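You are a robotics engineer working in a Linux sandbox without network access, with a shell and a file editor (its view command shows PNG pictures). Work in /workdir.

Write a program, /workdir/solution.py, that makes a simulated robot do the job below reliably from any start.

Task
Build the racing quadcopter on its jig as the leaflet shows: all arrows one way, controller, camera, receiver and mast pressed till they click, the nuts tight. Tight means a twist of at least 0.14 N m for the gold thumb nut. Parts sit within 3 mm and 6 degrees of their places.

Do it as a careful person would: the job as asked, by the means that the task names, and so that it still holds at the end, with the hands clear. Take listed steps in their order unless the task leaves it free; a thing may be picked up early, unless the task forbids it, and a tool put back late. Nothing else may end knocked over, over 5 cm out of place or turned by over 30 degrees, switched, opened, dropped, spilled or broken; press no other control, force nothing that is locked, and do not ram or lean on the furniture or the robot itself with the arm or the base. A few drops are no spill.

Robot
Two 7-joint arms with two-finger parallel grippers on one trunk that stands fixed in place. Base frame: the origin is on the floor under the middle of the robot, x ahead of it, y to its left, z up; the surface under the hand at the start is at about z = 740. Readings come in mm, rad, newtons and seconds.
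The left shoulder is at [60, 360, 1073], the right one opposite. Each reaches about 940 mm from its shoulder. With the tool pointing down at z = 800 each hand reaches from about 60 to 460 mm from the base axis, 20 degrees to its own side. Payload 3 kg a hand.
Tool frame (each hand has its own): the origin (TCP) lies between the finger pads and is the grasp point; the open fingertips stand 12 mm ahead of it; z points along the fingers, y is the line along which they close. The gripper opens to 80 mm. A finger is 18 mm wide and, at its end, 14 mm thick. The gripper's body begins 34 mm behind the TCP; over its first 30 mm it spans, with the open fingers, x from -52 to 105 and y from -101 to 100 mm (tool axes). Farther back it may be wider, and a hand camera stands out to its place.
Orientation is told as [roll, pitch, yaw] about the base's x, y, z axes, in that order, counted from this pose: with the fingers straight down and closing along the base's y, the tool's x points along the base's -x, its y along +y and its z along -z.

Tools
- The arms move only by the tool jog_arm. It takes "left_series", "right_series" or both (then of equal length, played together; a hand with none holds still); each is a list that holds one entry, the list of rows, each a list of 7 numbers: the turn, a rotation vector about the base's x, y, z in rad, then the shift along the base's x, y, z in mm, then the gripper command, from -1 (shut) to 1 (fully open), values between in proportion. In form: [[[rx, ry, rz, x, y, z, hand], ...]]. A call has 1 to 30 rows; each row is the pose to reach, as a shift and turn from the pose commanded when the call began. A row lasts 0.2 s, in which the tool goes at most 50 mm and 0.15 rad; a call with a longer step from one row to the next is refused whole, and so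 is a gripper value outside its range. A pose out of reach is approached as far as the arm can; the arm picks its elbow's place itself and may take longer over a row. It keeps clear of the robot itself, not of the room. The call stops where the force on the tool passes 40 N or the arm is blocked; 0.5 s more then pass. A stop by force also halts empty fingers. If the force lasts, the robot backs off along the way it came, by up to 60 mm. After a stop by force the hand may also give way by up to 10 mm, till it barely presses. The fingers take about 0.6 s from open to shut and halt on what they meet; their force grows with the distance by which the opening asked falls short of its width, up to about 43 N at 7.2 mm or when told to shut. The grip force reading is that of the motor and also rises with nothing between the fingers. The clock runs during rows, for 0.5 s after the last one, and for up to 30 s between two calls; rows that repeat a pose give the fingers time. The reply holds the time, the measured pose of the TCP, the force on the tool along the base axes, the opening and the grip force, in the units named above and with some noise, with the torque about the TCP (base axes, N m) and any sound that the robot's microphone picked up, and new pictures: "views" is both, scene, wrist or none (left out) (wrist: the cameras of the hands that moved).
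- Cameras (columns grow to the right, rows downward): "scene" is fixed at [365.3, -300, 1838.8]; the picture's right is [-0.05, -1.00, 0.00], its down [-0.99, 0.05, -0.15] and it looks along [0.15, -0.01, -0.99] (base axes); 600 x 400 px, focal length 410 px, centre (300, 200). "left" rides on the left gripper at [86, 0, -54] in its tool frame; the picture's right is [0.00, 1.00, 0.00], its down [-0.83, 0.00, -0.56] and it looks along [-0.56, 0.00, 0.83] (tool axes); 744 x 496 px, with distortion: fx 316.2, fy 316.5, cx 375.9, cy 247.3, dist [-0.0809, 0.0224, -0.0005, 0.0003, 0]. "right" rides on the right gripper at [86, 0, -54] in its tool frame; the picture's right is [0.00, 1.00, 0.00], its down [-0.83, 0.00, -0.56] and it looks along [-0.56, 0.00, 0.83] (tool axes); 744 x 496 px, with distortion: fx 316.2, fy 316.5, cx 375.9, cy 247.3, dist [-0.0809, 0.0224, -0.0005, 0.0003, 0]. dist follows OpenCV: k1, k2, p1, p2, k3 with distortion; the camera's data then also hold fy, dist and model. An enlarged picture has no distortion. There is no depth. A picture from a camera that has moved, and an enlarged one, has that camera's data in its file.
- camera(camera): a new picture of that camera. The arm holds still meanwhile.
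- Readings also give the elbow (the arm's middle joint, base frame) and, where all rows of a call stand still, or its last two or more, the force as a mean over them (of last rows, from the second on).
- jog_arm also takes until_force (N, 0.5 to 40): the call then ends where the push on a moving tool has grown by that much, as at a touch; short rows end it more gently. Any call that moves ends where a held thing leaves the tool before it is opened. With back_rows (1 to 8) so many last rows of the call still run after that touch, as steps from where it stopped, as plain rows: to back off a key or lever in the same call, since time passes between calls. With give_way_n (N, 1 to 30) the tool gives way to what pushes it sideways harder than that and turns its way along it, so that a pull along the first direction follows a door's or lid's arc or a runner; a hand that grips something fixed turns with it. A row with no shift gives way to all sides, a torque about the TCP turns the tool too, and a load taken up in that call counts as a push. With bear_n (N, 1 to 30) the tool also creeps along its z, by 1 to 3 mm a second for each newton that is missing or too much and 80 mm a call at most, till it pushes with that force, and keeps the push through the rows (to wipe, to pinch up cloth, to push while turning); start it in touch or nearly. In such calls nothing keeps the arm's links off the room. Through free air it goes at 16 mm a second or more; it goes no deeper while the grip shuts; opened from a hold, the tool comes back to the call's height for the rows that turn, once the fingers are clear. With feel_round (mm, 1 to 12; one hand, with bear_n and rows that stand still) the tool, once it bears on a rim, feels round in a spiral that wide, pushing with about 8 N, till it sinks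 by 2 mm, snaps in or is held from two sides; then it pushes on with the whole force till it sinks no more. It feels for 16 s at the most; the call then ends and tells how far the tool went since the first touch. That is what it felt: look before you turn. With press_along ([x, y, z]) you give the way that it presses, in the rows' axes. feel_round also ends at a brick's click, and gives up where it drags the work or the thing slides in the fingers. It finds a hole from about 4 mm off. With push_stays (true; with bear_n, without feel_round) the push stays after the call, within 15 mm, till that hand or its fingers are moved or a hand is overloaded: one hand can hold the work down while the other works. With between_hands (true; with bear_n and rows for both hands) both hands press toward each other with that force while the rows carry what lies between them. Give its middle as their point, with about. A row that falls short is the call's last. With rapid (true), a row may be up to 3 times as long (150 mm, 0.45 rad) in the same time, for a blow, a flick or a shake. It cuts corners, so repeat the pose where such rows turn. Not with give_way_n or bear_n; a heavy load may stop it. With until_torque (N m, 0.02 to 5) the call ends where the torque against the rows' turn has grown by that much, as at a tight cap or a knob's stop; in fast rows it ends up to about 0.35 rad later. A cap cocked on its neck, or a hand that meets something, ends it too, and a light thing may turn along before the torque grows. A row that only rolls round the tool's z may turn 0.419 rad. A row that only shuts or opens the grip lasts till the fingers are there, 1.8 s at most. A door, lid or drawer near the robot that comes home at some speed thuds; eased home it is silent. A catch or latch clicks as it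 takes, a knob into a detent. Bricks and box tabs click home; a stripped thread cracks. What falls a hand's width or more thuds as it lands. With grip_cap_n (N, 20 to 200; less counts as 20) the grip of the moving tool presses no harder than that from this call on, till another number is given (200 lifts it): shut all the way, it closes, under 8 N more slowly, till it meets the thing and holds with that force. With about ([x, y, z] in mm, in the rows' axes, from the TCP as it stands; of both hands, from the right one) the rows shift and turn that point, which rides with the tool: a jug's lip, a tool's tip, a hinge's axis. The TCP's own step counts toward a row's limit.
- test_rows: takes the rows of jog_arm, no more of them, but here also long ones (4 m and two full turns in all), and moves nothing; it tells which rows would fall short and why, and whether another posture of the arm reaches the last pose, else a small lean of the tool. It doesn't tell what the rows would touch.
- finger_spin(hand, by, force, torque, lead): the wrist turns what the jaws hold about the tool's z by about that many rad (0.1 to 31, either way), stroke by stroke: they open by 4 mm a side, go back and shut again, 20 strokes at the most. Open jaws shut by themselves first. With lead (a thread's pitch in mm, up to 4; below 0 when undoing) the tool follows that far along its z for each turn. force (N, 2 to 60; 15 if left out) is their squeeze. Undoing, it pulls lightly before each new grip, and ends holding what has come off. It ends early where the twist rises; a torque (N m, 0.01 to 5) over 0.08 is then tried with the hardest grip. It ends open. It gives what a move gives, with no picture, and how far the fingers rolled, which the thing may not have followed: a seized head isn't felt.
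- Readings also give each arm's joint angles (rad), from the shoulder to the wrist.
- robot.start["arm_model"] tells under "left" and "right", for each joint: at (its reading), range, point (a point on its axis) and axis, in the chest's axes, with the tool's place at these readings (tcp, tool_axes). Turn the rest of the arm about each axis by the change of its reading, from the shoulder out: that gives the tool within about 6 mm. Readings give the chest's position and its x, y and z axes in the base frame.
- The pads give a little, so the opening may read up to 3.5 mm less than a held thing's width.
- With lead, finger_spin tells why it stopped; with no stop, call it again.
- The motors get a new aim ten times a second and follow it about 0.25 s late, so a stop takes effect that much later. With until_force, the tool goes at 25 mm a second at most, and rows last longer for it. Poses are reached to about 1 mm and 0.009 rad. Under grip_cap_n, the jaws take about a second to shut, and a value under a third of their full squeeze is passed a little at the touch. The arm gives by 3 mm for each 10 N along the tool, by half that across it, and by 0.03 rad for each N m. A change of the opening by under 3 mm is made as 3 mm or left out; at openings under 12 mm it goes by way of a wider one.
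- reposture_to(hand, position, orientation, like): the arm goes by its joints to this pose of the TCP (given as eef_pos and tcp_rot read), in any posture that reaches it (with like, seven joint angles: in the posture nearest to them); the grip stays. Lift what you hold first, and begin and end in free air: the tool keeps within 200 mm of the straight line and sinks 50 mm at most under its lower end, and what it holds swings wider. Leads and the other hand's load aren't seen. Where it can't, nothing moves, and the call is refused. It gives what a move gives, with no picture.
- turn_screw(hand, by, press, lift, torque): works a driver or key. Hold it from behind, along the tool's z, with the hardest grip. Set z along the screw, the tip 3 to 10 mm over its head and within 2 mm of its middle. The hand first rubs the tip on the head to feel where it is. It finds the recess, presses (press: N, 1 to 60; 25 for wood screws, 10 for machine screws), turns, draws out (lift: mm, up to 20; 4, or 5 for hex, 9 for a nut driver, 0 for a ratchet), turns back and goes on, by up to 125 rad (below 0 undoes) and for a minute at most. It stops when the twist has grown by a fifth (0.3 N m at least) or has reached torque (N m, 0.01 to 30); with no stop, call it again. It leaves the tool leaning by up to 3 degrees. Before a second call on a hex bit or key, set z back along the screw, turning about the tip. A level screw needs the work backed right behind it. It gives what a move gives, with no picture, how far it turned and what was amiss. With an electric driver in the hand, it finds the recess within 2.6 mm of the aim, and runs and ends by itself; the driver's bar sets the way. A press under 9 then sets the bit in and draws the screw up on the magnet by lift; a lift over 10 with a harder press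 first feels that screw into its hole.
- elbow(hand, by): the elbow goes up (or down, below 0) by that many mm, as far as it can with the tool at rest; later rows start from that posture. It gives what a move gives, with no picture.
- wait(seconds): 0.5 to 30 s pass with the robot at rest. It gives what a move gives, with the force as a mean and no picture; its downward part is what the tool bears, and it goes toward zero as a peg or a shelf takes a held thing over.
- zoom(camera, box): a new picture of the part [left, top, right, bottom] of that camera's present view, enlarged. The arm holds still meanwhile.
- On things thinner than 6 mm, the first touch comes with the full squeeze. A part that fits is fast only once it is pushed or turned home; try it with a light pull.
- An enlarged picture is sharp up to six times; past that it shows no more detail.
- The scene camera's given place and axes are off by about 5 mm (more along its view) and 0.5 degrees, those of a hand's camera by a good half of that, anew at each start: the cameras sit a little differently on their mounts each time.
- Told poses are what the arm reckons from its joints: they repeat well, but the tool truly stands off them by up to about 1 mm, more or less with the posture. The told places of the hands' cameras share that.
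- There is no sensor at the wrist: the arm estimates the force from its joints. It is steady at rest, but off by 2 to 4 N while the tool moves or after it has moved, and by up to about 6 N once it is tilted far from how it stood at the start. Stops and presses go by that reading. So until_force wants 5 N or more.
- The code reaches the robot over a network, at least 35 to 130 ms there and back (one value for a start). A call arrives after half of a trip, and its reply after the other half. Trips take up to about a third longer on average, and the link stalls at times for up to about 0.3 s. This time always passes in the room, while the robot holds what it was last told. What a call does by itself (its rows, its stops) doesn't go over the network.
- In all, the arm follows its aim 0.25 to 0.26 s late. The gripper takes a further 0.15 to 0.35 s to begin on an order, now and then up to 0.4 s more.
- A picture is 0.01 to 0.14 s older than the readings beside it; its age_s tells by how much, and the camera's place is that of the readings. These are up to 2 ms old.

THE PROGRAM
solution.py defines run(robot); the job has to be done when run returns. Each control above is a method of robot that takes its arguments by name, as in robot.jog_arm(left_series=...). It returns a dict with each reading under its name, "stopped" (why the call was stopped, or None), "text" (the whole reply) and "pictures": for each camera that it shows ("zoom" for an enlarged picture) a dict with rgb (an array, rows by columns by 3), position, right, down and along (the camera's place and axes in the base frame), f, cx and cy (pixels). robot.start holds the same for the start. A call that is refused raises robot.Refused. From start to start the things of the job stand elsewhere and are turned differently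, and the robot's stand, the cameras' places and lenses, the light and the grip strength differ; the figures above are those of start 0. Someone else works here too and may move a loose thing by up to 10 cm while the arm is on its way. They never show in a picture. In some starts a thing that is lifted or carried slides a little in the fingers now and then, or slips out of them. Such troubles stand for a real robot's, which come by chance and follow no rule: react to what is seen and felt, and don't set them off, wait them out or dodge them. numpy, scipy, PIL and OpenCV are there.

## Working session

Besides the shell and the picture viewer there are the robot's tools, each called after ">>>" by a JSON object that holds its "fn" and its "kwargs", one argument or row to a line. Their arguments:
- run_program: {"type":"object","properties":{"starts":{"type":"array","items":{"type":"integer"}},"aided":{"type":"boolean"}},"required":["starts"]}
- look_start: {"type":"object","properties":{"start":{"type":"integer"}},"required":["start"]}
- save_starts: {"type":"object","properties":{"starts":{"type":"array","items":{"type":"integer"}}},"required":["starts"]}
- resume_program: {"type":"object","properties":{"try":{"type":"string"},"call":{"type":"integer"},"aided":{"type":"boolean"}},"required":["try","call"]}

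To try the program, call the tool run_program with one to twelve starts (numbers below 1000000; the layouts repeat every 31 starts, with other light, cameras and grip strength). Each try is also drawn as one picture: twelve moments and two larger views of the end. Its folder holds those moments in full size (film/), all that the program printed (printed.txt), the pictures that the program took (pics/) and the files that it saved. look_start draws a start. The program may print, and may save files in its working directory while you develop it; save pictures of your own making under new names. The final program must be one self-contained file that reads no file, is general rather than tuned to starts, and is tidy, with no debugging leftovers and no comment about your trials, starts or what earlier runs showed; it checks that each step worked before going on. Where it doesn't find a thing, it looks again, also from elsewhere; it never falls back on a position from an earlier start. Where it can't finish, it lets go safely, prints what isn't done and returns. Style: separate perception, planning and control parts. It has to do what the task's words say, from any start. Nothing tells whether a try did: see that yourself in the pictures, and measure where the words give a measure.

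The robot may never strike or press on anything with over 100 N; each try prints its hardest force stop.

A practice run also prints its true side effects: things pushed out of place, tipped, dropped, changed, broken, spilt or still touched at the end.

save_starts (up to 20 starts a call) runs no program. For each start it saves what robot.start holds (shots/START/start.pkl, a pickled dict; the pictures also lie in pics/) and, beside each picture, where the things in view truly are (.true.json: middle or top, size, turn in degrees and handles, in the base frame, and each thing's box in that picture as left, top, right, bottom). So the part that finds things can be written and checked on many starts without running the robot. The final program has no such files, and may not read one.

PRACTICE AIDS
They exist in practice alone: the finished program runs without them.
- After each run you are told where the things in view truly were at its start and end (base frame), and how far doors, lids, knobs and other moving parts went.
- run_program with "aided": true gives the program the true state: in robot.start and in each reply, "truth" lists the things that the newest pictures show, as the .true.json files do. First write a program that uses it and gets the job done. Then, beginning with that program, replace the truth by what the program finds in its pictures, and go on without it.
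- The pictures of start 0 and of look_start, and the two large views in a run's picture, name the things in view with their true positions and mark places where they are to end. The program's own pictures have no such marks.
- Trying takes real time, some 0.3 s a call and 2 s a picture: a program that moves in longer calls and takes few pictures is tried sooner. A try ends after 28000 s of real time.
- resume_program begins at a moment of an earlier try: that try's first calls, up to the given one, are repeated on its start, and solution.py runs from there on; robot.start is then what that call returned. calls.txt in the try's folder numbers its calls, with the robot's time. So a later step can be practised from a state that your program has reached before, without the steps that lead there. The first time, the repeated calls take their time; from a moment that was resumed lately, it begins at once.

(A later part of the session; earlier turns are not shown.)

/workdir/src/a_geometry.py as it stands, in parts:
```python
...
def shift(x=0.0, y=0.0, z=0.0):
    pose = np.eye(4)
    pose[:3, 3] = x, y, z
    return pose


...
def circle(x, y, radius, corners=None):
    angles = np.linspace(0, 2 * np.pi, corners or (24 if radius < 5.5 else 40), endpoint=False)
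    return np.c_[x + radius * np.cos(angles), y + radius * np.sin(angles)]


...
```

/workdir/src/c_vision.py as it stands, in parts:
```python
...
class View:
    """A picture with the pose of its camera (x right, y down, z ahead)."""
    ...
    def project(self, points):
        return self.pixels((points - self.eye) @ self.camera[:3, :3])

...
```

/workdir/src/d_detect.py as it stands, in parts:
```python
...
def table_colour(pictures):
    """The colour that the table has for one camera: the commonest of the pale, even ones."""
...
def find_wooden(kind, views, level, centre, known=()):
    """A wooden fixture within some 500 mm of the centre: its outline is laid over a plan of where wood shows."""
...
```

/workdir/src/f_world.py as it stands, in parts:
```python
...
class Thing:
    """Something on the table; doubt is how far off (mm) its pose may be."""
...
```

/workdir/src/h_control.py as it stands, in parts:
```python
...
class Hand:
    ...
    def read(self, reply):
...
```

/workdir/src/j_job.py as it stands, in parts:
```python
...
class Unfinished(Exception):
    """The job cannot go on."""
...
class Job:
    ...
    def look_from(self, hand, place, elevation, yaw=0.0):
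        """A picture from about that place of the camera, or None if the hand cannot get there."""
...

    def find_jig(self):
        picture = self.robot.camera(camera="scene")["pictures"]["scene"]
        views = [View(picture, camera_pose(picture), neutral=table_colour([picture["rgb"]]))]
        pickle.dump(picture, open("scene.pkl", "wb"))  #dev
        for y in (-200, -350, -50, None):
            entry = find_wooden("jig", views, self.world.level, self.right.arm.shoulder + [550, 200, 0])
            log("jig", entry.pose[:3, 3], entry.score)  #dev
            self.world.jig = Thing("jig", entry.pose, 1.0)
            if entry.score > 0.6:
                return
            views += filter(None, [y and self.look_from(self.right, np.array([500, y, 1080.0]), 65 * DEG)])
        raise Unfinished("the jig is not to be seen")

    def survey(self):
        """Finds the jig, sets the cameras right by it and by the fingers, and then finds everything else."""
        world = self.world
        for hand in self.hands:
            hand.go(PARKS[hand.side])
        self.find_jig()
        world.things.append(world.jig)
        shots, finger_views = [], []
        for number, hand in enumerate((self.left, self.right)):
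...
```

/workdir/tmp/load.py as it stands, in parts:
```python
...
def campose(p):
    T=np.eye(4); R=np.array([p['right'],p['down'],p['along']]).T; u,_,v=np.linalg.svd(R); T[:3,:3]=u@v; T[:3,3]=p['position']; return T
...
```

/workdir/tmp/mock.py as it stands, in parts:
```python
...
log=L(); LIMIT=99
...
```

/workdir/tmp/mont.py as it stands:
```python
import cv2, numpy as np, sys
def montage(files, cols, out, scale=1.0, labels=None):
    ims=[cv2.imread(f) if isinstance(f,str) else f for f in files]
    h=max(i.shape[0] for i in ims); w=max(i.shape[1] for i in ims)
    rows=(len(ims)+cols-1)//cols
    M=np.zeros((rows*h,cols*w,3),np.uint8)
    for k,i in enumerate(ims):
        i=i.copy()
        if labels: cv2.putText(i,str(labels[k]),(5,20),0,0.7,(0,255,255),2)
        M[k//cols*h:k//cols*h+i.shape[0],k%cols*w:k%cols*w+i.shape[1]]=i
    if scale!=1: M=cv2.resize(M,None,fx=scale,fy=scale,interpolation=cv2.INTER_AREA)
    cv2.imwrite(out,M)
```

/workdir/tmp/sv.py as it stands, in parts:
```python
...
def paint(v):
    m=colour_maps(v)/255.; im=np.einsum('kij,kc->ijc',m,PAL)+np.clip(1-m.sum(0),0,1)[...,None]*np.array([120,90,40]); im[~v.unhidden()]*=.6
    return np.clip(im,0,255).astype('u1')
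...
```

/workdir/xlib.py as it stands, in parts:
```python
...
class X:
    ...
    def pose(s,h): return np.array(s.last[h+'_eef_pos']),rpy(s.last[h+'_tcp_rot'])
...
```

>>> {"fn": "run_program", "kwargs": {
  "starts": [31,32,33,34,35,36,37,38,39,40],
  "aided": true
}}

```text
start 31: the program ran to its end; ended at 68 s after 56 calls; force stops 0; side effects: none; picture: runs/011_start31/film.png
truly, at the start (base frame, mm): bottom plate middle [865.0, 10.0, 773.0], turned 122.0 degrees; orange motor arm middle [596.0, -559.0, 757.0], turned -65.0 degrees; orange motor arm middle [382.0, -407.0, 757.0], turned -124.0 degrees; white motor arm middle [409.0, -530.0, 757.0], turned -24.0 degrees; white motor arm middle [699.0, -591.0, 757.0], turned -85.0 degrees; grey deck plate middle [447.0, -219.0, 751.0], turned -172.0 degrees; blue power board middle [828.0, -591.0, 744.0], turned 133.0 degrees; purple standoff middle [801.0, -192.0, 755.0], turned -158.0 degrees; purple standoff middle [438.0, -151.0, 755.0], turned -21.0 degrees; purple standoff middle [390.0, 27.0, 755.0], turned 102.0 degrees; purple standoff middle [500.0, 17.0, 755.0], turned 179.0 degrees; top plate middle [466.0, -50.0, 755.0], turned 0.0 degrees; red flight controller middle [480.0, -612.0, 745.0], turned -83.0 degrees; yellow nose camera middle [644.0, -673.0, 749.0], turned 120.0 degrees; green tail receiver middle [514.0, -682.0, 748.0], turned 31.0 degrees; white compass mast middle [706.0, 87.0, 762.0], turned 77.0 degrees
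truly, at the end (base frame, mm): bottom plate middle [865.0, 10.0, 773.0], turned 122.0 degrees; orange motor arm middle [596.0, -559.0, 757.0], turned -65.0 degrees; orange motor arm middle [382.0, -407.0, 757.0], turned -124.0 degrees; white motor arm middle [409.0, -530.0, 757.0], turned -24.0 degrees; white motor arm middle [699.0, -591.0, 757.0], turned -85.0 degrees; grey deck plate middle [447.0, -219.0, 751.0], turned -172.0 degrees; blue power board middle [828.0, -591.0, 744.0], turned 133.0 degrees; purple standoff middle [801.0, -192.0, 755.0], turned -158.0 degrees; purple standoff middle [438.0, -151.0, 755.0], turned -21.0 degrees; purple standoff middle [390.0, 27.0, 755.0], turned 102.0 degrees; purple standoff middle [500.0, 17.0, 755.0], turned 179.0 degrees; top plate middle [466.0, -50.0, 755.0], turned 0.0 degrees; red flight controller middle [480.0, -612.0, 745.0], turned -83.0 degrees; yellow nose camera middle [644.0, -673.0, 749.0], turned 120.0 degrees; green tail receiver middle [514.0, -682.0, 748.0], turned 31.0 degrees; white compass mast middle [706.0, 87.0, 762.0], turned 77.0 degrees

start 32: the program ran to its end; ended at 69 s after 55 calls; force stops 0; side effects: none; picture: runs/011_start32/film.png
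truly, at the start (base frame, mm): bottom plate middle [825.0, 179.0, 770.0], turned 144.0 degrees; orange motor arm middle [359.0, -214.0, 757.0], turned -55.0 degrees; orange motor arm middle [464.0, -323.0, 757.0], turned -80.0 degrees; white motor arm middle [561.0, -378.0, 757.0], turned -90.0 degrees; white motor arm middle [661.0, -405.0, 757.0], turned 32.0 degrees; grey deck plate middle [578.0, -121.0, 757.0], turned 81.0 degrees; blue power board middle [401.0, -439.0, 744.0], turned -81.0 degrees; purple standoff middle [664.0, -33.0, 761.0], turned -117.0 degrees; purple standoff middle [599.0, 277.0, 755.0], turned -172.0 degrees; purple standoff middle [466.0, -28.0, 755.0], turned -2.0 degrees; purple standoff middle [773.0, 25.0, 755.0], turned 172.0 degrees; top plate middle [435.0, 260.0, 746.0], turned 129.0 degrees; red flight controller middle [796.0, -397.0, 745.0], turned -171.0 degrees; yellow nose camera middle [652.0, -489.0, 749.0], turned -28.0 degrees; green tail receiver middle [761.0, -289.0, 748.0], turned 29.0 degrees; white compass mast middle [703.0, 280.0, 762.0], turned 96.0 degrees
truly, at the end (base frame, mm): bottom plate middle [825.0, 179.0, 770.0], turned 144.0 degrees; orange motor arm middle [359.0, -214.0, 757.0], turned -55.0 degrees; orange motor arm middle [464.0, -323.0, 757.0], turned -80.0 degrees; white motor arm middle [561.0, -378.0, 757.0], turned -90.0 degrees; white motor arm middle [661.0, -405.0, 757.0], turned 32.0 degrees; grey deck plate middle [578.0, -121.0, 757.0], turned 81.0 degrees; blue power board middle [401.0, -439.0, 744.0], turned -81.0 degrees; purple standoff middle [664.0, -33.0, 761.0], turned -117.0 degrees; purple standoff middle [599.0, 277.0, 755.0], turned -172.0 degrees; purple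 standoff middle [466.0, -28.0, 755.0], turned -2.0 degrees; purple standoff middle [773.0, 25.0, 755.0], turned 172.0 degrees; top plate middle [435.0, 260.0, 746.0], turned 129.0 degrees; red flight controller middle [796.0, -397.0, 745.0], turned -171.0 degrees; yellow nose camera middle [652.0, -489.0, 749.0], turned -28.0 degrees; green tail receiver middle [761.0, -289.0, 748.0], turned 29.0 degrees; white compass mast middle [703.0, 280.0, 762.0], turned 96.0 degrees

start 33: the program ran to its end; ended at 70 s after 53 calls; force stops 0; side effects: none; picture: runs/011_start33/film.png
truly, at the start (base frame, mm): bottom plate middle [745.0, 18.0, 781.0], turned -90.0 degrees; orange motor arm middle [426.0, -169.0, 757.0], turned -72.0 degrees; orange motor arm middle [496.0, -457.0, 757.0], turned 94.0 degrees; white motor arm middle [555.0, -448.0, 757.0], turned -91.0 degrees; white motor arm middle [745.0, -483.0, 757.0], turned -87.0 degrees; grey deck plate middle [516.0, 82.0, 759.0], turned -180.0 degrees; blue power board middle [916.0, -490.0, 744.0], turned -67.0 degrees; purple standoff middle [747.0, 143.0, 755.0], turned 77.0 degrees; purple standoff middle [351.0, -177.0, 755.0], turned 100.0 degrees; purple standoff middle [489.0, -33.0, 755.0], turned -43.0 degrees; purple standoff middle [676.0, -82.0, 755.0], turned 86.0 degrees; top plate middle [650.0, 18.0, 761.0], turned -90.0 degrees; red flight controller middle [637.0, -459.0, 745.0], turned 106.0 degrees; yellow nose camera middle [673.0, -564.0, 749.0], turned 10.0 degrees; green tail receiver middle [351.0, -344.0, 748.0], turned 111.0 degrees; white compass mast middle [848.0, 129.0, 762.0], turned -22.0 degrees
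truly, at the end (base frame, mm): bottom plate middle [745.0, 18.0, 781.0], turned -90.0 degrees; orange motor arm middle [426.0, -169.0, 757.0], turned -72.0 degrees; orange motor arm middle [496.0, -457.0, 757.0], turned 94.0 degrees; white motor arm middle [555.0, -448.0, 757.0], turned -91.0 degrees; white motor arm middle [745.0, -483.0, 757.0], turned -87.0 degrees; grey deck plate middle [516.0, 82.0, 759.0], turned -180.0 degrees; blue power board middle [916.0, -490.0, 744.0], turned -67.0 degrees; purple standoff middle [747.0, 143.0, 755.0], turned 77.0 degrees; purple standoff middle [351.0, -177.0, 755.0], turned 100.0 degrees; purple standoff middle [489.0, -33.0, 755.0], turned -43.0 degrees; purple standoff middle [676.0, -82.0, 755.0], turned 86.0 degrees; top plate middle [650.0, 18.0, 761.0], turned -90.0 degrees; red flight controller middle [637.0, -459.0, 745.0], turned 106.0 degrees; yellow nose camera middle [673.0, -564.0, 749.0], turned 10.0 degrees; green tail receiver middle [351.0, -344.0, 748.0], turned 111.0 degrees; white compass mast middle [848.0, 129.0, 762.0], turned -22.0 degrees

start 34: the program ran to its end; ended at 64 s after 49 calls; force stops 0; side effects: none; picture: runs/011_start34/film.png
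truly, at the start (base frame, mm): bottom plate middle [740.0, 97.0, 781.0], turned -99.0 degrees; orange motor arm middle [719.0, -382.0, 757.0], turned 82.0 degrees; orange motor arm middle [594.0, -390.0, 757.0], turned -66.0 degrees; white motor arm middle [726.0, -267.0, 757.0], turned -173.0 degrees; white motor arm middle [430.0, -363.0, 757.0], turned 49.0 degrees; grey deck plate middle [430.0, 96.0, 751.0], turned 107.0 degrees; blue power board middle [461.0, -477.0, 744.0], turned 71.0 degrees; purple standoff middle [505.0, -41.0, 755.0], turned -50.0 degrees; purple standoff middle [842.0, 271.0, 755.0], turned -135.0 degrees; purple standoff middle [713.0, -167.0, 761.0], turned 45.0 degrees; purple standoff middle [430.0, 287.0, 755.0], turned -129.0 degrees; top plate middle [466.0, -153.0, 749.0], turned -172.0 degrees; red flight controller middle [822.0, -391.0, 745.0], turned 92.0 degrees; yellow nose camera middle [415.0, -244.0, 749.0], turned -47.0 degrees; green tail receiver middle [717.0, -483.0, 748.0], turned 168.0 degrees; white compass mast middle [784.0, 241.0, 762.0], turned -154.0 degrees
truly, at the end (base frame, mm): bottom plate middle [740.0, 97.0, 781.0], turned -99.0 degrees; orange motor arm middle [719.0, -382.0, 757.0], turned 82.0 degrees; orange motor arm middle [594.0, -390.0, 757.0], turned -66.0 degrees; white motor arm middle [726.0, -267.0, 757.0], turned -173.0 degrees; white motor arm middle [430.0, -363.0, 757.0], turned 49.0 degrees; grey deck plate middle [430.0, 96.0, 751.0], turned 107.0 degrees; blue power board middle [461.0, -477.0, 744.0], turned 71.0 degrees; purple standoff middle [505.0, -41.0, 755.0], turned -50.0 degrees; purple standoff middle [842.0, 271.0, 755.0], turned -135.0 degrees; purple standoff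 middle [713.0, -167.0, 761.0], turned 45.0 degrees; purple standoff middle [430.0, 287.0, 755.0], turned -129.0 degrees; top plate middle [466.0, -153.0, 749.0], turned -172.0 degrees; red flight controller middle [822.0, -391.0, 745.0], turned 92.0 degrees; yellow nose camera middle [415.0, -244.0, 749.0], turned -47.0 degrees; green tail receiver middle [717.0, -483.0, 748.0], turned 168.0 degrees; white compass mast middle [784.0, 241.0, 762.0], turned -154.0 degrees

start 35: the program ran to its end; ended at 67 s after 53 calls; force stops 0; side effects: none; picture: runs/011_start35/film.png
truly, at the start (base frame, mm): bottom plate middle [478.0, -3.0, 766.0], turned -88.0 degrees; orange motor arm middle [651.0, -376.0, 757.0], turned -89.0 degrees; orange motor arm middle [361.0, -248.0, 757.0], turned -45.0 degrees; white motor arm middle [839.0, -435.0, 757.0], turned -87.0 degrees; white motor arm middle [742.0, -364.0, 757.0], turned -60.0 degrees; grey deck plate middle [515.0, 199.0, 761.0], turned -166.0 degrees; blue power board middle [370.0, -402.0, 744.0], turned -13.0 degrees; purple standoff middle [673.0, 287.0, 755.0], turned -105.0 degrees; purple standoff middle [832.0, 199.0, 755.0], turned 99.0 degrees; purple standoff middle [781.0, 208.0, 755.0], turned 43.0 degrees; purple standoff middle [616.0, -141.0, 761.0], turned -114.0 degrees; top plate middle [669.0, 60.0, 760.0], turned 83.0 degrees; red flight controller middle [588.0, -332.0, 745.0], turned -179.0 degrees; yellow nose camera middle [436.0, -503.0, 749.0], turned 149.0 degrees; green tail receiver middle [483.0, -438.0, 748.0], turned -106.0 degrees; white compass mast middle [737.0, 268.0, 762.0], turned -112.0 degrees
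truly, at the end (base frame, mm): bottom plate middle [478.0, -3.0, 766.0], turned -88.0 degrees; orange motor arm middle [651.0, -376.0, 757.0], turned -89.0 degrees; orange motor arm middle [361.0, -248.0, 757.0], turned -45.0 degrees; white motor arm middle [839.0, -435.0, 757.0], turned -87.0 degrees; white motor arm middle [742.0, -364.0, 757.0], turned -60.0 degrees; grey deck plate middle [515.0, 199.0, 761.0], turned -166.0 degrees; blue power board middle [370.0, -402.0, 744.0], turned -13.0 degrees; purple standoff middle [673.0, 287.0, 755.0], turned -105.0 degrees; purple standoff middle [832.0, 199.0, 755.0], turned 99.0 degrees; purple standoff middle [781.0, 208.0, 755.0], turned 43.0 degrees; purple standoff middle [616.0, -141.0, 761.0], turned -114.0 degrees; top plate middle [669.0, 60.0, 760.0], turned 83.0 degrees; red flight controller middle [588.0, -332.0, 745.0], turned -179.0 degrees; yellow nose camera middle [436.0, -503.0, 749.0], turned 149.0 degrees; green tail receiver middle [483.0, -438.0, 748.0], turned -106.0 degrees; white compass mast middle [737.0, 268.0, 762.0], turned -112.0 degrees

start 36: the program crashed; ended at 14 s after 12 calls; force stops 0; side effects: none; picture: runs/011_start36/film.png
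truly, at the start (base frame, mm): bottom plate middle [759.0, 110.0, 781.0], turned -87.0 degrees; orange motor arm middle [818.0, -416.0, 757.0], turned -11.0 degrees; orange motor arm middle [361.0, -232.0, 757.0], turned -104.0 degrees; white motor arm middle [598.0, -356.0, 757.0], turned -104.0 degrees; white motor arm middle [691.0, -322.0, 757.0], turned -115.0 degrees; grey deck plate middle [586.0, 39.0, 765.0], turned -59.0 degrees; blue power board middle [579.0, -479.0, 744.0], turned -176.0 degrees; purple standoff middle [566.0, 288.0, 755.0], turned 31.0 degrees; purple standoff middle [769.0, 224.0, 755.0], turned 170.0 degrees; purple standoff middle [411.0, 95.0, 755.0], turned -177.0 degrees; purple standoff middle [383.0, -72.0, 755.0], turned -3.0 degrees; top plate middle [511.0, -153.0, 750.0], turned 34.0 degrees; red flight controller middle [693.0, -446.0, 745.0], turned -56.0 degrees; yellow nose camera middle [459.0, -337.0, 749.0], turned -79.0 degrees; green tail receiver middle [428.0, -469.0, 748.0], turned 23.0 degrees; white compass mast middle [893.0, 301.0, 762.0], turned -37.0 degrees
truly, at the end (base frame, mm): bottom plate middle [759.0, 110.0, 781.0], turned -87.0 degrees; orange motor arm middle [818.0, -416.0, 757.0], turned -11.0 degrees; orange motor arm middle [361.0, -232.0, 757.0], turned -104.0 degrees; white motor arm middle [598.0, -356.0, 757.0], turned -104.0 degrees; white motor arm middle [691.0, -322.0, 757.0], turned -115.0 degrees; grey deck plate middle [586.0, 39.0, 765.0], turned -59.0 degrees; blue power board middle [579.0, -479.0, 744.0], turned -176.0 degrees; purple standoff middle [566.0, 288.0, 755.0], turned 31.0 degrees; purple standoff middle [769.0, 224.0, 755.0], turned 170.0 degrees; purple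 standoff middle [411.0, 95.0, 755.0], turned -177.0 degrees; purple standoff middle [383.0, -72.0, 755.0], turned -3.0 degrees; top plate middle [511.0, -153.0, 750.0], turned 34.0 degrees; red flight controller middle [693.0, -446.0, 745.0], turned -56.0 degrees; yellow nose camera middle [459.0, -337.0, 749.0], turned -79.0 degrees; green tail receiver middle [428.0, -469.0, 748.0], turned 23.0 degrees; white compass mast middle [893.0, 301.0, 762.0], turned -37.0 degrees
Traceback (most recent call last):
  File "solution.py", line 5, in run
    job.survey()
    ~~~~~~~~~~^^
  File "/workdir/src/j_job.py", line 101, in survey
    self.find_jig()
    ~~~~~~~~~~~~~^^
  File "/workdir/src/j_job.py", line 94, in find_jig
    raise Unfinished("the jig is not to be seen")
<run_path>.Unfinished: the jig is not to be seen

start 37: the program ran to its end; ended at 66 s after 50 calls; force stops 0; side effects: none; picture: runs/011_start37/film.png
truly, at the start (base frame, mm): bottom plate middle [735.0, 103.0, 781.0], turned -94.0 degrees; orange motor arm middle [646.0, -367.0, 757.0], turned -81.0 degrees; orange motor arm middle [436.0, -324.0, 757.0], turned -63.0 degrees; white motor arm middle [516.0, -333.0, 757.0], turned -89.0 degrees; white motor arm middle [707.0, -339.0, 757.0], turned -91.0 degrees; grey deck plate middle [518.0, -128.0, 756.0], turned -134.0 degrees; blue power board middle [903.0, -404.0, 744.0], turned 159.0 degrees; purple standoff middle [678.0, -94.0, 761.0], turned 27.0 degrees; purple standoff middle [804.0, 180.0, 755.0], turned -161.0 degrees; purple standoff middle [872.0, 182.0, 755.0], turned -15.0 degrees; purple standoff middle [405.0, 81.0, 755.0], turned 112.0 degrees; top plate middle [609.0, 115.0, 761.0],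 turned 50.0 degrees; red flight controller middle [548.0, -484.0, 745.0], turned -12.0 degrees; yellow nose camera middle [758.0, -326.0, 749.0], turned -162.0 degrees; green tail receiver middle [675.0, -505.0, 748.0], turned 20.0 degrees; white compass mast middle [823.0, 271.0, 762.0], turned -22.0 degrees
truly, at the end (base frame, mm): bottom plate middle [735.0, 103.0, 781.0], turned -94.0 degrees; orange motor arm middle [646.0, -367.0, 757.0], turned -81.0 degrees; orange motor arm middle [436.0, -324.0, 757.0], turned -63.0 degrees; white motor arm middle [516.0, -333.0, 757.0], turned -89.0 degrees; white motor arm middle [707.0, -339.0, 757.0], turned -91.0 degrees; grey deck plate middle [518.0, -128.0, 756.0], turned -134.0 degrees; blue power board middle [903.0, -404.0, 744.0], turned 159.0 degrees; purple standoff middle [678.0, -94.0, 761.0], turned 27.0 degrees; purple standoff middle [804.0, 180.0, 755.0], turned -161.0 degrees; purple standoff middle [872.0, 182.0, 755.0], turned -15.0 degrees; purple standoff middle [405.0, 81.0, 755.0], turned 112.0 degrees; top plate middle [609.0, 115.0, 761.0], turned 50.0 degrees; red flight controller middle [548.0, -484.0, 745.0], turned -12.0 degrees; yellow nose camera middle [758.0, -326.0, 749.0], turned -162.0 degrees; green tail receiver middle [675.0, -505.0, 748.0], turned 20.0 degrees; white compass mast middle [823.0, 271.0, 762.0], turned -22.0 degrees

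start 38: the program ran to its end; ended at 64 s after 53 calls; force stops 0; side effects: none; picture: runs/011_start38/film.png
truly, at the start (base frame, mm): bottom plate middle [733.0, 102.0, 781.0], turned -104.0 degrees; orange motor arm middle [645.0, -350.0, 757.0], turned -90.0 degrees; orange motor arm middle [541.0, -450.0, 757.0], turned 139.0 degrees; white motor arm middle [447.0, -228.0, 757.0], turned 93.0 degrees; white motor arm middle [695.0, -317.0, 757.0], turned 87.0 degrees; grey deck plate middle [454.0, 218.0, 751.0], turned -64.0 degrees; blue power board middle [901.0, -459.0, 744.0], turned 127.0 degrees; purple standoff middle [451.0, 73.0, 755.0], turned -19.0 degrees; purple standoff middle [504.0, -8.0, 755.0], turned 147.0 degrees; purple standoff middle [606.0, -63.0, 761.0], turned 104.0 degrees; purple standoff middle [512.0, -101.0, 755.0], turned 46.0 degrees; top plate middle [617.0, 82.0, 761.0], turned 105.0 degrees; red flight controller middle [781.0, -305.0, 745.0], turned -119.0 degrees; yellow nose camera middle [712.0, -474.0, 749.0], turned -162.0 degrees; green tail receiver middle [386.0, -277.0, 748.0], turned -92.0 degrees; white compass mast middle [863.0, 200.0, 762.0], turned -96.0 degrees
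truly, at the end (base frame, mm): bottom plate middle [733.0, 102.0, 781.0], turned -104.0 degrees; orange motor arm middle [645.0, -350.0, 757.0], turned -90.0 degrees; orange motor arm middle [541.0, -450.0, 757.0], turned 139.0 degrees; white motor arm middle [447.0, -228.0, 757.0], turned 93.0 degrees; white motor arm middle [695.0, -317.0, 757.0], turned 87.0 degrees; grey deck plate middle [454.0, 218.0, 751.0], turned -64.0 degrees; blue power board middle [901.0, -459.0, 744.0], turned 127.0 degrees; purple standoff middle [451.0, 73.0, 755.0], turned -19.0 degrees; purple standoff middle [504.0, -8.0, 755.0], turned 147.0 degrees; purple standoff middle [606.0, -63.0, 761.0], turned 104.0 degrees; purple standoff middle [512.0, -101.0, 755.0], turned 46.0 degrees; top plate middle [617.0, 82.0, 761.0], turned 105.0 degrees; red flight controller middle [781.0, -305.0, 745.0], turned -119.0 degrees; yellow nose camera middle [712.0, -474.0, 749.0], turned -162.0 degrees; green tail receiver middle [386.0, -277.0, 748.0], turned -92.0 degrees; white compass mast middle [863.0, 200.0, 762.0], turned -96.0 degrees

start 39: the program ran to its end; ended at 62 s after 49 calls; force stops 0; side effects: none; picture: runs/011_start39/film.png
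truly, at the start (base frame, mm): bottom plate middle [578.0, 181.0, 775.0], turned -2.0 degrees; orange motor arm middle [655.0, -339.0, 757.0], turned -28.0 degrees; orange motor arm middle [445.0, -112.0, 757.0], turned 161.0 degrees; white motor arm middle [416.0, -283.0, 757.0], turned -92.0 degrees; white motor arm middle [525.0, -372.0, 757.0], turned -106.0 degrees; grey deck plate middle [432.0, 241.0, 751.0], turned -92.0 degrees; blue power board middle [876.0, -461.0, 744.0], turned 36.0 degrees; purple standoff middle [920.0, 203.0, 755.0], turned 137.0 degrees; purple standoff middle [789.0, -143.0, 755.0], turned -98.0 degrees; purple standoff middle [595.0, 297.0, 755.0], turned -136.0 degrees; purple standoff middle [645.0, 5.0, 761.0], turned 18.0 degrees; top plate middle [535.0, 25.0, 755.0], turned -134.0 degrees; red flight controller middle [781.0, -207.0, 745.0], turned 12.0 degrees; yellow nose camera middle [572.0, -479.0, 749.0], turned 76.0 degrees; green tail receiver middle [631.0, -440.0, 748.0], turned 106.0 degrees; white compass mast middle [851.0, 181.0, 762.0], turned 172.0 degrees
truly, at the end (base frame, mm): bottom plate middle [578.0, 181.0, 775.0], turned -2.0 degrees; orange motor arm middle [655.0, -339.0, 757.0], turned -28.0 degrees; orange motor arm middle [445.0, -112.0, 757.0], turned 161.0 degrees; white motor arm middle [416.0, -283.0, 757.0], turned -92.0 degrees; white motor arm middle [525.0, -372.0, 757.0], turned -106.0 degrees; grey deck plate middle [432.0, 241.0, 751.0], turned -92.0 degrees; blue power board middle [876.0, -461.0, 744.0], turned 36.0 degrees; purple standoff middle [920.0, 203.0, 755.0], turned 137.0 degrees; purple standoff middle [789.0, -143.0, 755.0], turned -98.0 degrees; purple standoff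 middle [595.0, 297.0, 755.0], turned -136.0 degrees; purple standoff middle [645.0, 5.0, 761.0], turned 18.0 degrees; top plate middle [535.0, 25.0, 755.0], turned -134.0 degrees; red flight controller middle [781.0, -207.0, 745.0], turned 12.0 degrees; yellow nose camera middle [572.0, -479.0, 749.0], turned 76.0 degrees; green tail receiver middle [631.0, -440.0, 748.0], turned 106.0 degrees; white compass mast middle [851.0, 181.0, 762.0], turned 172.0 degrees

start 40: the program ran to its end; ended at 67 s after 51 calls; force stops 0; side effects: none; picture: runs/011_start40/film.png
truly, at the start (base frame, mm): bottom plate middle [759.0, -4.0, 781.0], turned -93.0 degrees; orange motor arm middle [642.0, -433.0, 757.0], turned 87.0 degrees; orange motor arm middle [425.0, -447.0, 757.0], turned 158.0 degrees; white motor arm middle [560.0, -459.0, 757.0], turned -87.0 degrees; white motor arm middle [696.0, -453.0, 757.0], turned -91.0 degrees; grey deck plate middle [525.0, 45.0, 766.0], turned 172.0 degrees; blue power board middle [754.0, -388.0, 744.0], turned 91.0 degrees; purple standoff middle [468.0, -17.0, 755.0], turned 90.0 degrees; purple standoff middle [600.0, 177.0, 755.0], turned 148.0 degrees; purple standoff middle [772.0, -121.0, 746.0], turned -89.0 degrees; purple standoff middle [393.0, -107.0, 755.0], turned -35.0 degrees; top plate middle [667.0, -22.0, 761.0], turned 86.0 degrees; red flight controller middle [720.0, -573.0, 745.0], turned -68.0 degrees; yellow nose camera middle [937.0, -480.0, 749.0], turned -55.0 degrees; green tail receiver middle [526.0, -570.0, 748.0], turned -39.0 degrees; white compass mast middle [430.0, 173.0, 762.0], turned -121.0 degrees
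truly, at the end (base frame, mm): bottom plate middle [759.0, -4.0, 781.0], turned -93.0 degrees; orange motor arm middle [642.0, -433.0, 757.0], turned 87.0 degrees; orange motor arm middle [425.0, -447.0, 757.0], turned 158.0 degrees; white motor arm middle [560.0, -459.0, 757.0], turned -87.0 degrees; white motor arm middle [696.0, -453.0, 757.0], turned -91.0 degrees; grey deck plate middle [525.0, 45.0, 766.0], turned 172.0 degrees; blue power board middle [754.0, -388.0, 744.0], turned 91.0 degrees; purple standoff middle [468.0, -17.0, 755.0], turned 90.0 degrees; purple standoff middle [600.0, 177.0, 755.0], turned 148.0 degrees; purple standoff middle [772.0, -121.0, 746.0], turned -89.0 degrees; purple standoff middle [393.0, -107.0, 755.0], turned -35.0 degrees; top plate middle [667.0, -22.0, 761.0], turned 86.0 degrees; red flight controller middle [720.0, -573.0, 745.0], turned -68.0 degrees; yellow nose camera middle [937.0, -480.0, 749.0], turned -55.0 degrees; green tail receiver middle [526.0, -570.0, 748.0], turned -39.0 degrees; white compass mast middle [430.0, 173.0, 762.0], turned -121.0 degrees
```

```bash
cd /workdir && grep -v view runs/011_start36/log.txt; for s in 31 32 33 34 35 37 38 39 40; do echo $s $(grep -h "jig \[" runs/011_start$s/log.txt | head -1 | awk '{print substr($NF,1,4)}') $(grep -h calibrated runs/011_start$s/log.txt | cut -c18-200 | sed 's/array//g; s/  */ /g'); grep -h missing runs/011_start$s/log.txt | sed 's/array//g; s/np.float64//g; s/  */ /g' | cut -c14-330; done; python3 - <<'EOF'
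exec(open('/workdir/tmp/sv.py').read().split('if __name__')[0])
q=pickle.load(open('runs/011_start36/scene.pkl','rb')); v=View(q,campose(q),neutral=table_colour([q['rgb']])); print(v.neutral)
ims=[q['rgb'][:,:,::-1],paint(v)]
for k in (1,3):
    d=pickle.load(open(f'runs/011_start36/v00{k}.pkl','rb')); p=d['pic']; p['rgb']=cv2.imdecode(d['rgb'],1); v=View(p,d['camera'],neutral=d['neutral']); print(d['neutral']); ims+=[cv2.resize(x,(600,400)) for x in (p['rgb'][:,:,::-1].copy(),paint(v))]
montage(ims,2,'tmp/m.png')
EOF
```

```text
   4.4 jig [637.85 203.85 739.99] 0.092796676
   7.5 jig [ 649.74 -117.49  740.27] 0.33853707
  10.5 jig [ 649.56 -116.79  740.81] 0.48242635
  13.8 jig [ 649.35 -117.29  741.39] 0.5505878
31 0.81 0.82 [ 649.68 -320.27 739.77] -90.0461249677259 [([-0.09, 0.47, -0.06, 2.06, 0.93, 3.37]), ([-0.14, 0.33, -0.23, -1.57, 3.09, 3.43])]
 Counter() [('jig', ([ 650., -320., 752.])), ('leaflet', ([ 912., -321., 873.])), ('leaflet', ([912., 398., 873.])), ('rack', ([645., -94., 747.])), ('peg strip', ([590., 32., 748.]))] [(([ 0., -1., 0.]), (730.2677309271567)), (([ 1., -0., 0.]), (1029.6776768170503))]
32 0.66 0.83 [ 649.79 -119.82 739.76] -89.9326891665573 [([-0.05, -0.09, -0.05, 0.03, 0.72, -0.83]), ([ 0.2 , -0.5 , 0.22, 1.27, -3.7 , -5.69])]
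 Counter() [('jig', ([ 650., -120., 752.])), ('leaflet', ([912., 590., 873.])), ('leaflet', ([ 912., -120., 873.])), ('rack', ([668., 114., 747.])), ('peg strip', ([582., 216., 748.]))] [(([ 0., -1., 0.]), (529.8240724662064)), (([ 1., -0., 0.]), (1027.7902042380274))]
33 0.86 0.81 [ 649.88 -220.13 739.79] -89.92944575543171 [([ 0.1 , -0.18, 0.16, -2.84, -1.49, -0.09]), ([-0.17, 0.34, -0.38, 2.1 , 4.06, 1.91])]
 Counter() [('jig', ([ 650., -220., 752.])), ('leaflet', ([912., 489., 873.])), ('leaflet', ([ 913., -220., 873.])), ('rack', ([650., 15., 747.])), ('peg strip', ([590., 132., 748.]))] [(([ 0., -1., 0.]), (630.1294848398644)), (([ 1., -0., 0.]), (1027.8788688750003))]
34 0.87 0.81 [ 649.42 -119.58 739.37] -89.9982741092745 [([-0.15, -0.14, -0.15, -0.12, 2.75, -1.14]), ([ 0.14, -0.04, 0.09, 1.65, -1.37, -1.47])]
 Counter() [('jig', ([ 649., -120., 752.])), ('leaflet', ([912., 590., 873.])), ('leaflet', ([ 912., -121., 873.])), ('rack', ([641., 118., 747.])), ('peg strip', ([589., 232., 748.]))] [(([ 0., -1., 0.]), (537.582497232161)), (([ 1., -0., 0.]), (1027.4152519597465))]
35 0.75 0.79 [ 649.53 -120.64 739.2 ] -90.01961984615048 [([-0.08, -0.26, -0.18, -2.19, 2.02, -1.24]), ([ 0.23, -0.03, 0.2 , -1.15, -3.06, 0.37])]
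 Counter() [('jig', ([ 650., -121., 752.])), ('leaflet', ([913., 589., 872.])), ('leaflet', ([ 912., -121., 872.])), ('rack', ([650., 115., 747.])), ('peg strip', ([603., 231., 747.]))] [(([ 0., -1., 0.]), (530.6427257108693)), (([ 1., -0., 0.]), (1029.5281860244472))]
37 0.79 0.78 [ 650. -120.33 739.51] -90.02710447707969 [([ 0.19, 0.88, 0.23, 2.02, -3.33, 7.34]), ([-0.31, -0.3 , -0.45, 0.67, 5.77, -3.36])]
 Counter() [('jig', ([ 650., -120., 752.])), ('leaflet', ([912., 589., 873.])), ('leaflet', ([ 908., -118., 873.])), ('rack', ([640., 106., 747.])), ('peg strip', ([590., 231., 748.]))] [(([ 0., -1., 0.]), (530.3312138937965)), (([ 1., -0., 0.]), (1027.9979193680456))]
38 0.85 0.81 [ 649.49 -119.87 739.87] -89.96937822825157 [([ 0.13, -0.86, 0.13, -3.1 , -1.81, -6.32]), ([-0.08, -0.11, -0.25, -3.69, 2.96, 0.66])]
 Counter() [('jig', ([ 649., -120., 752.])), ('leaflet', ([911., 589., 873.])), ('leaflet', ([ 912., -120., 873.])), ('rack', ([640., 121., 747.])), ('peg strip', ([609., 248., 748.]))] [(([ 0., -1., 0.]), (529.8699215531532)), (([ 1., -0., 0.]), (1027.4850387603283))]
39 0.69 0.81 [ 649.73 -120.49 739.23] -90.05283737587077 [([ 0.08, 0.48, 0.22, 1.68, -2.18, 3.57]), ([-0.02, 0.2 , -0.22, -0.7 , 1.85, 1.97])]
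 Counter() [('jig', ([ 650., -120., 752.])), ('leaflet', ([913., 589., 872.])), ('leaflet', ([ 913., -121., 873.])), ('rack', ([650., 114., 747.])), ('peg strip', ([590., 231., 748.]))] [(([ 0., -1., 0.]), (530.4921158096959)), (([ 1., -0., 0.]), (1029.7331505354882))]
40 0.86 0.78 [ 649.38 -219.88 739.87] -89.95282848148231 [([-0.21, 0.6 , -0.33, 1.31, 3.86, 4.7 ]), ([-0.01, -0.2 , -0.11, -0.91, 0.91, -1.51])]
 Counter({'nut': 1}) [('jig', ([ 649., -220., 752.])), ('leaflet', ([912., 489., 873.])), ('leaflet', ([ 912., -220., 873.])), ('rack', ([664., -3., 747.])), ('peg strip', ([589., 131., 748.]))] [(([ 0., -1., 0.]), (627.8822368547601)), (([ 1., -0., 0.]), (1027.380751200577))]
[123. 121. 122.]
[ 94.5  98.  100. ]
[ 94.5  98.  100. ]
```

View /workdir/tmp/m.png

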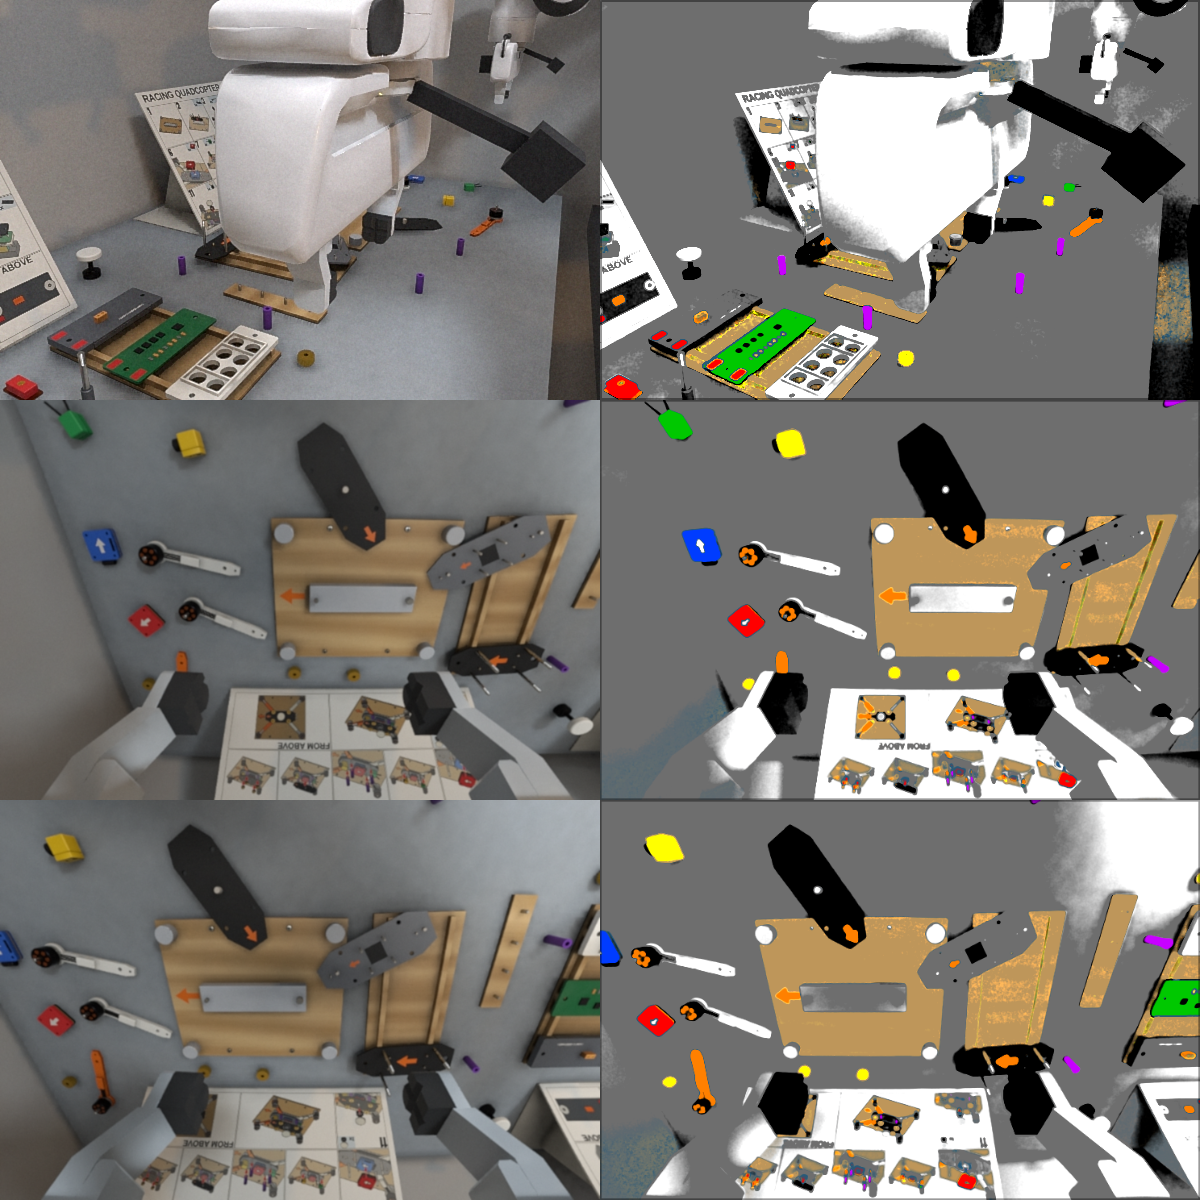

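```bash
cd /workdir && python3 - <<'EOF'
s=open('src/j_job.py').read()
a=s.index('    def find_jig('); b=s.index('    def survey(')
s=s[:a]+'''    def find_jig(self):
        views, ahead = [], self.right.arm.shoulder * [1, 1, 0] + [440, 140, self.world.level + 340]
        self.world.jig = Thing("jig", shift(*ahead[:2] + [150, 0], self.world.level), 1.0)
        for y in (0, 170, -130):
            views += filter(None, [self.look_from(self.right, ahead + [0, y, 0], 65 * DEG)])
            entry = find_wooden("jig", views, self.world.level, self.world.jig.middle)
            log("jig", entry.pose[:3, 3], entry.score)  #dev
            if entry.score > 0.55:
                return self.world.jig.put(entry.pose, 1.0)
        raise Unfinished("the jig is not to be seen")

'''+s[b:]
open('src/j_job.py','w').write(s)
EOF
for s in 31 32 33 34 35 37 38 39 40; do cp runs/011_start$s/world.pkl worlds/$((s-31)).pkl; done
python3 - <<'EOF'
import pickle,glob,json,numpy as np
print(sorted(tuple(np.round(pickle.load(open(f,'rb'))['position']).astype(int).tolist()) for f in glob.glob('/workdir/runs/011*/scene.pkl')))
P=[pickle.load(open(f'/workdir/shots/{s}/start.pkl','rb'))['pictures']['scene']['position'] for s in range(31)]; print([np.round(p).astype(int).tolist() for p in P if p[2]<1600])
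for s in range(31):
    T={}
    for f in glob.glob(f'/workdir/shots/{s}/**/*.true.json',recursive=True):
        d=json.load(open(f)); d=d if isinstance(d,list) else d.get('things',d)
        for t in d: T[(t['name'],tuple(t['centre']))]=t
    print(s,[(n.split()[-1] if 'arm' not in n else 'arm',int(c[0]),int(c[1]),int(t['yaw'])) for (n,c),t in T.items() if min(np.hypot(c[0]-60,c[1]-y) for y in(360,-360))>825],end=' ')
EOF
echo; (timeout 500 python3 tmp/mock.py 0 1 3 4 6 7 8 > tmp/a.txt & timeout 500 python3 tmp/mock.py 9 10 11 16 18 20 30 > tmp/b.txt; wait; cat tmp/a.txt tmp/b.txt)
```

```text
[(12, 615, 1282), (174, -61, 2110), (249, 196, 2117), (265, 768, 1123), (304, -24, 1836), (340, -8, 1867), (348, -302, 1863), (359, 146, 1840), (376, 709, 1413), (380, 508, 1366)]
[[172, 749, 1134], [233, 1045, 1425], [136, 557, 1118], [251, 681, 1276], [98, 657, 1123], [318, 812, 1225], [76, 642, 1266]]
0 [('plate', 865, 10, 122)] 1 [] 2 [('board', 916, -490, -67)] 3 [] 4 [] 5 [('mast', 893, 301, -37)] 6 [('board', 903, -404, 159), ('standoff', 872, 182, -15)] 7 [('board', 901, -459, 127)] 8 [('standoff', 920, 204, 137)] 9 [('camera', 937, -480, -55)] 10 [] 11 [('board', 934, -501, -161), ('controller', 869, -581, 120), ('mast', 865, 65, 1)] 12 [('arm', 907, -539, 114)] 13 [('standoff', 869, 150, 13), ('controller', 915, -362, 124)] 14 [('arm', 894, -368, -3), ('mast', 863, 169, 107)] 15 [] 16 [] 17 [('mast', 874, 224, 69)] 18 [] 19 [('mast', 916, 181, -112)] 20 [('plate', 860, -11, 93), ('nut', 875, -670, 71)] 21 [('board', 914, -546, -62)] 22 [('board', 897, -565, -120), ('receiver', 877, -642, -149), ('mast', 876, -9, 5)] 23 [('standoff', 888, 74, 168), ('camera', 918, -471, 30)] 24 [('plate', 864, 155, 180), ('camera', 929, -491, 24), ('mast', 872, 78, 70)] 25 [('arm', 904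, -450, -142)] 26 [] 27 [('board', 868, -535, 33), ('mast', 856, 81, -79)] 28 [] 29 [('standoff', 888, 138, 174)] 30 [('standoff', 908, 145, -2)] 
== 0
   ! travel left no route [392. 130. 803.]
   ! blocked receiver [ 514. -683.  748.] None
   ! lost receiver [ 514. -683.  748.]
   FAILED search receiver 8
   bottom plate:l>/40 orange arm:r>/15 power board:r>/28 sim 277 cpu 8
== 1
   ! blocked camera [ 652. -490.  749.] None
   ! lost camera [ 652. -490.  749.]
   FAILED search camera 9
   deck plate:l> standoff:r> bottom plate:l> orange arm:r>/15 power board:r>/26 receiver:r>/28 sim 378 cpu 14
== 3
   ! travel right no route [ 380. -380.  990.]
   ! travel right no route [ 380. -380.  990.]
   FAILED the right arm finds no way back 5
   top plate:r> standoff:r> bottom plate:l> white arm:r> sim 217 cpu 11
== 4
   FAILED the power board does not go onto its place 6
   top plate:r> standoff:r> orange arm:r>/15 white arm:r>/28 deck plate:r>/9 power board:r>/15 power board:r>/15 power board:r>/15 power board:r>/15 power board:r>/15 power board:r>/15 power board:r>/15 power board:r>/15 power board:r>/15 power board:r>/15 power board:r>/15 power board:r>/15 sim 433 cpu 15
== 6
   ! blocked power board [ 903. -405.  744.] None
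   ! lost power board [ 903. -405.  744.]
   FAILED search power board 6
   deck plate:r> standoff:r> bottom plate:l> sim 225 cpu 9
== 7
   ! blocked power board [ 900. -459.  744.] None
   ! lost power board [ 900. -459.  744.]
   FAILED search power board 6
   standoff:r> bottom plate:l> orange arm:r>/15 white arm:r>/15 sim 231 cpu 10
== 8
   FAILED the bottom plate does not go onto its place 0
   top plate:r> standoff:r> bottom plate:r> bottom plate:r>/15 bottom plate:r>/15 bottom plate:r>/15 bottom plate:r>/15 bottom plate:r>/15 bottom plate:r>/15 bottom plate:r>/15 bottom plate:r>/15 bottom plate:r>/15 bottom plate:r>/15 bottom plate:r>/15 sim 213 cpu 26
== 9
   ! blocked receiver [ 526. -571.  746.] None
   ! lost receiver [ 526. -571.  746.]
   FAILED search receiver 8
   top plate:r> bottom plate:l> power board:r> controller:r>/15 sim 300 cpu 9
== 10
   ! blocked receiver [ 469. -435.  748.] None
   ! lost receiver [ 469. -435.  748.]
   FAILED search receiver 8
   standoff:r> standoff:r> bottom plate:r> deck plate:r> power board:r> sim 315 cpu 11
== 11
   FAILED search power board 6
   standoff:r> bottom plate:l>/14 sim 212 cpu 9
== 16
   ! travel right no route [ 592. -403.  763.]
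   ! blocked receiver [ 491. -476.  748.] None
   ! lost receiver [ 491. -476.  748.]
   FAILED search receiver 8
   standoff:r> standoff:r> bottom plate:l> orange arm:r> white arm:r>/15 white arm:r>/26 power board:r>/15 controller:r>/15 sim 376 cpu 13
== 18
   ! blocked controller [ 875. -462.  745.] None
   ! lost controller [ 875. -462.  745.]
   FAILED search controller 7
   standoff:r> bottom plate:l> orange arm:r>/26 deck plate:l>/24 power board:r> sim 316 cpu 11
== 20
   ! blocked power board [ 816. -666.  745.] None
   ! lost power board [ 816. -666.  745.]
   FAILED search power board 6
   standoff:r> bottom plate:r>/40 orange arm:r>/15 white arm:r> deck plate:r>/21 sim 278 cpu 9
== 30
   ! blocked receiver [ 448. -470.  748.] None
   ! lost receiver [ 448. -470.  748.]
   FAILED search receiver 8
   standoff:r> bottom plate:l> power board:r> controller:r>/15 sim 315 cpu 8
```

```bash
cd /workdir && cat > tmp/wall.py <<'EOF'
exec(open('/workdir/tmp/load.py').read())
ims=[]
def lines(v,im,edge,z,sc,off=(0,0)):
    for dy,c in ((0,(0,0,255)),(30,(0,255,0)),(60,(255,0,0)),(90,(0,255,255))):
        for x in np.arange(-200,1200,25):
            p=(v.project(np.array([x,-edge-dy,z]))-off)*sc; cv2.circle(im,tuple(p.astype(int)),1,c,-1)
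for s,edge in ((0,730),(3,530),(2,630)):
    q=pickle.load(open(f'shots/{s}/start.pkl','rb'))['pictures']['scene']; v=View(q,campose(q))
    c=np.clip(v.project(np.array([100,-edge,0.])).astype(int)-[90,70],0,[420,260]); im=cv2.resize((255*(q['rgb'][c[1]:c[1]+140,c[0]:c[0]+180,::-1]/255)**.6).astype('u1'),None,fx=3,fy=3,interpolation=cv2.INTER_CUBIC); lines(v,im,edge,0,3,c); ims.append(im)
for r,k,edge in (('011_start31',7,730),('011_start34',7,530),('011_start38',13,530)):
    d=pickle.load(open(f'runs/{r}/v{k:03d}.pkl','rb')); p=d['pic']; p['rgb']=cv2.imdecode(d['rgb'],1); v=View(p,d['camera']); im=(255*(p['rgb'][:,:,::-1]/255)**.6).astype('u1').copy(); lines(v,im,edge,740,1); ims.append(cv2.resize(im[76:,:540],(540,420)))
montage(ims,3,'tmp/m.png')
EOF
python3 tmp/wall.py
```

```text
Traceback (most recent call last):
  File "/workdir/tmp/wall.py", line 11, in <module>
    d=pickle.load(open(f'runs/{r}/v{k:03d}.pkl','rb')); p=d['pic']; p['rgb']=cv2.imdecode(d['rgb'],1); v=View(p,d['camera']); im=(255*(p['rgb'][:,:,::-1]/255)**.6).astype('u1').copy(); lines(v,im,edge,740,1); ims.append(cv2.resize(im[76:,:540],(540,420)))
                                                                                                                                                                                         ~~~~~^^^^^^^^^^^^^^^^^
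  File "/workdir/tmp/wall.py", line 6, in lines
    p=(v.project(np.array([x,-edge-dy,z]))-off)*sc; cv2.circle(im,tuple(p.astype(int)),1,c,-1)
                                                    ~~~~~~~~~~^^^^^^^^^^^^^^^^^^^^^^^^^^^^^^^^
cv2.error: OpenCV(4.12.0) :-1: error: (-5:Bad argument) in function 'circle'
> Overload resolution failed:
>  - Can't parse 'center'. Sequence item with index 0 has a wrong type
>  - Can't parse 'center'. Sequence item with index 0 has a wrong type
```

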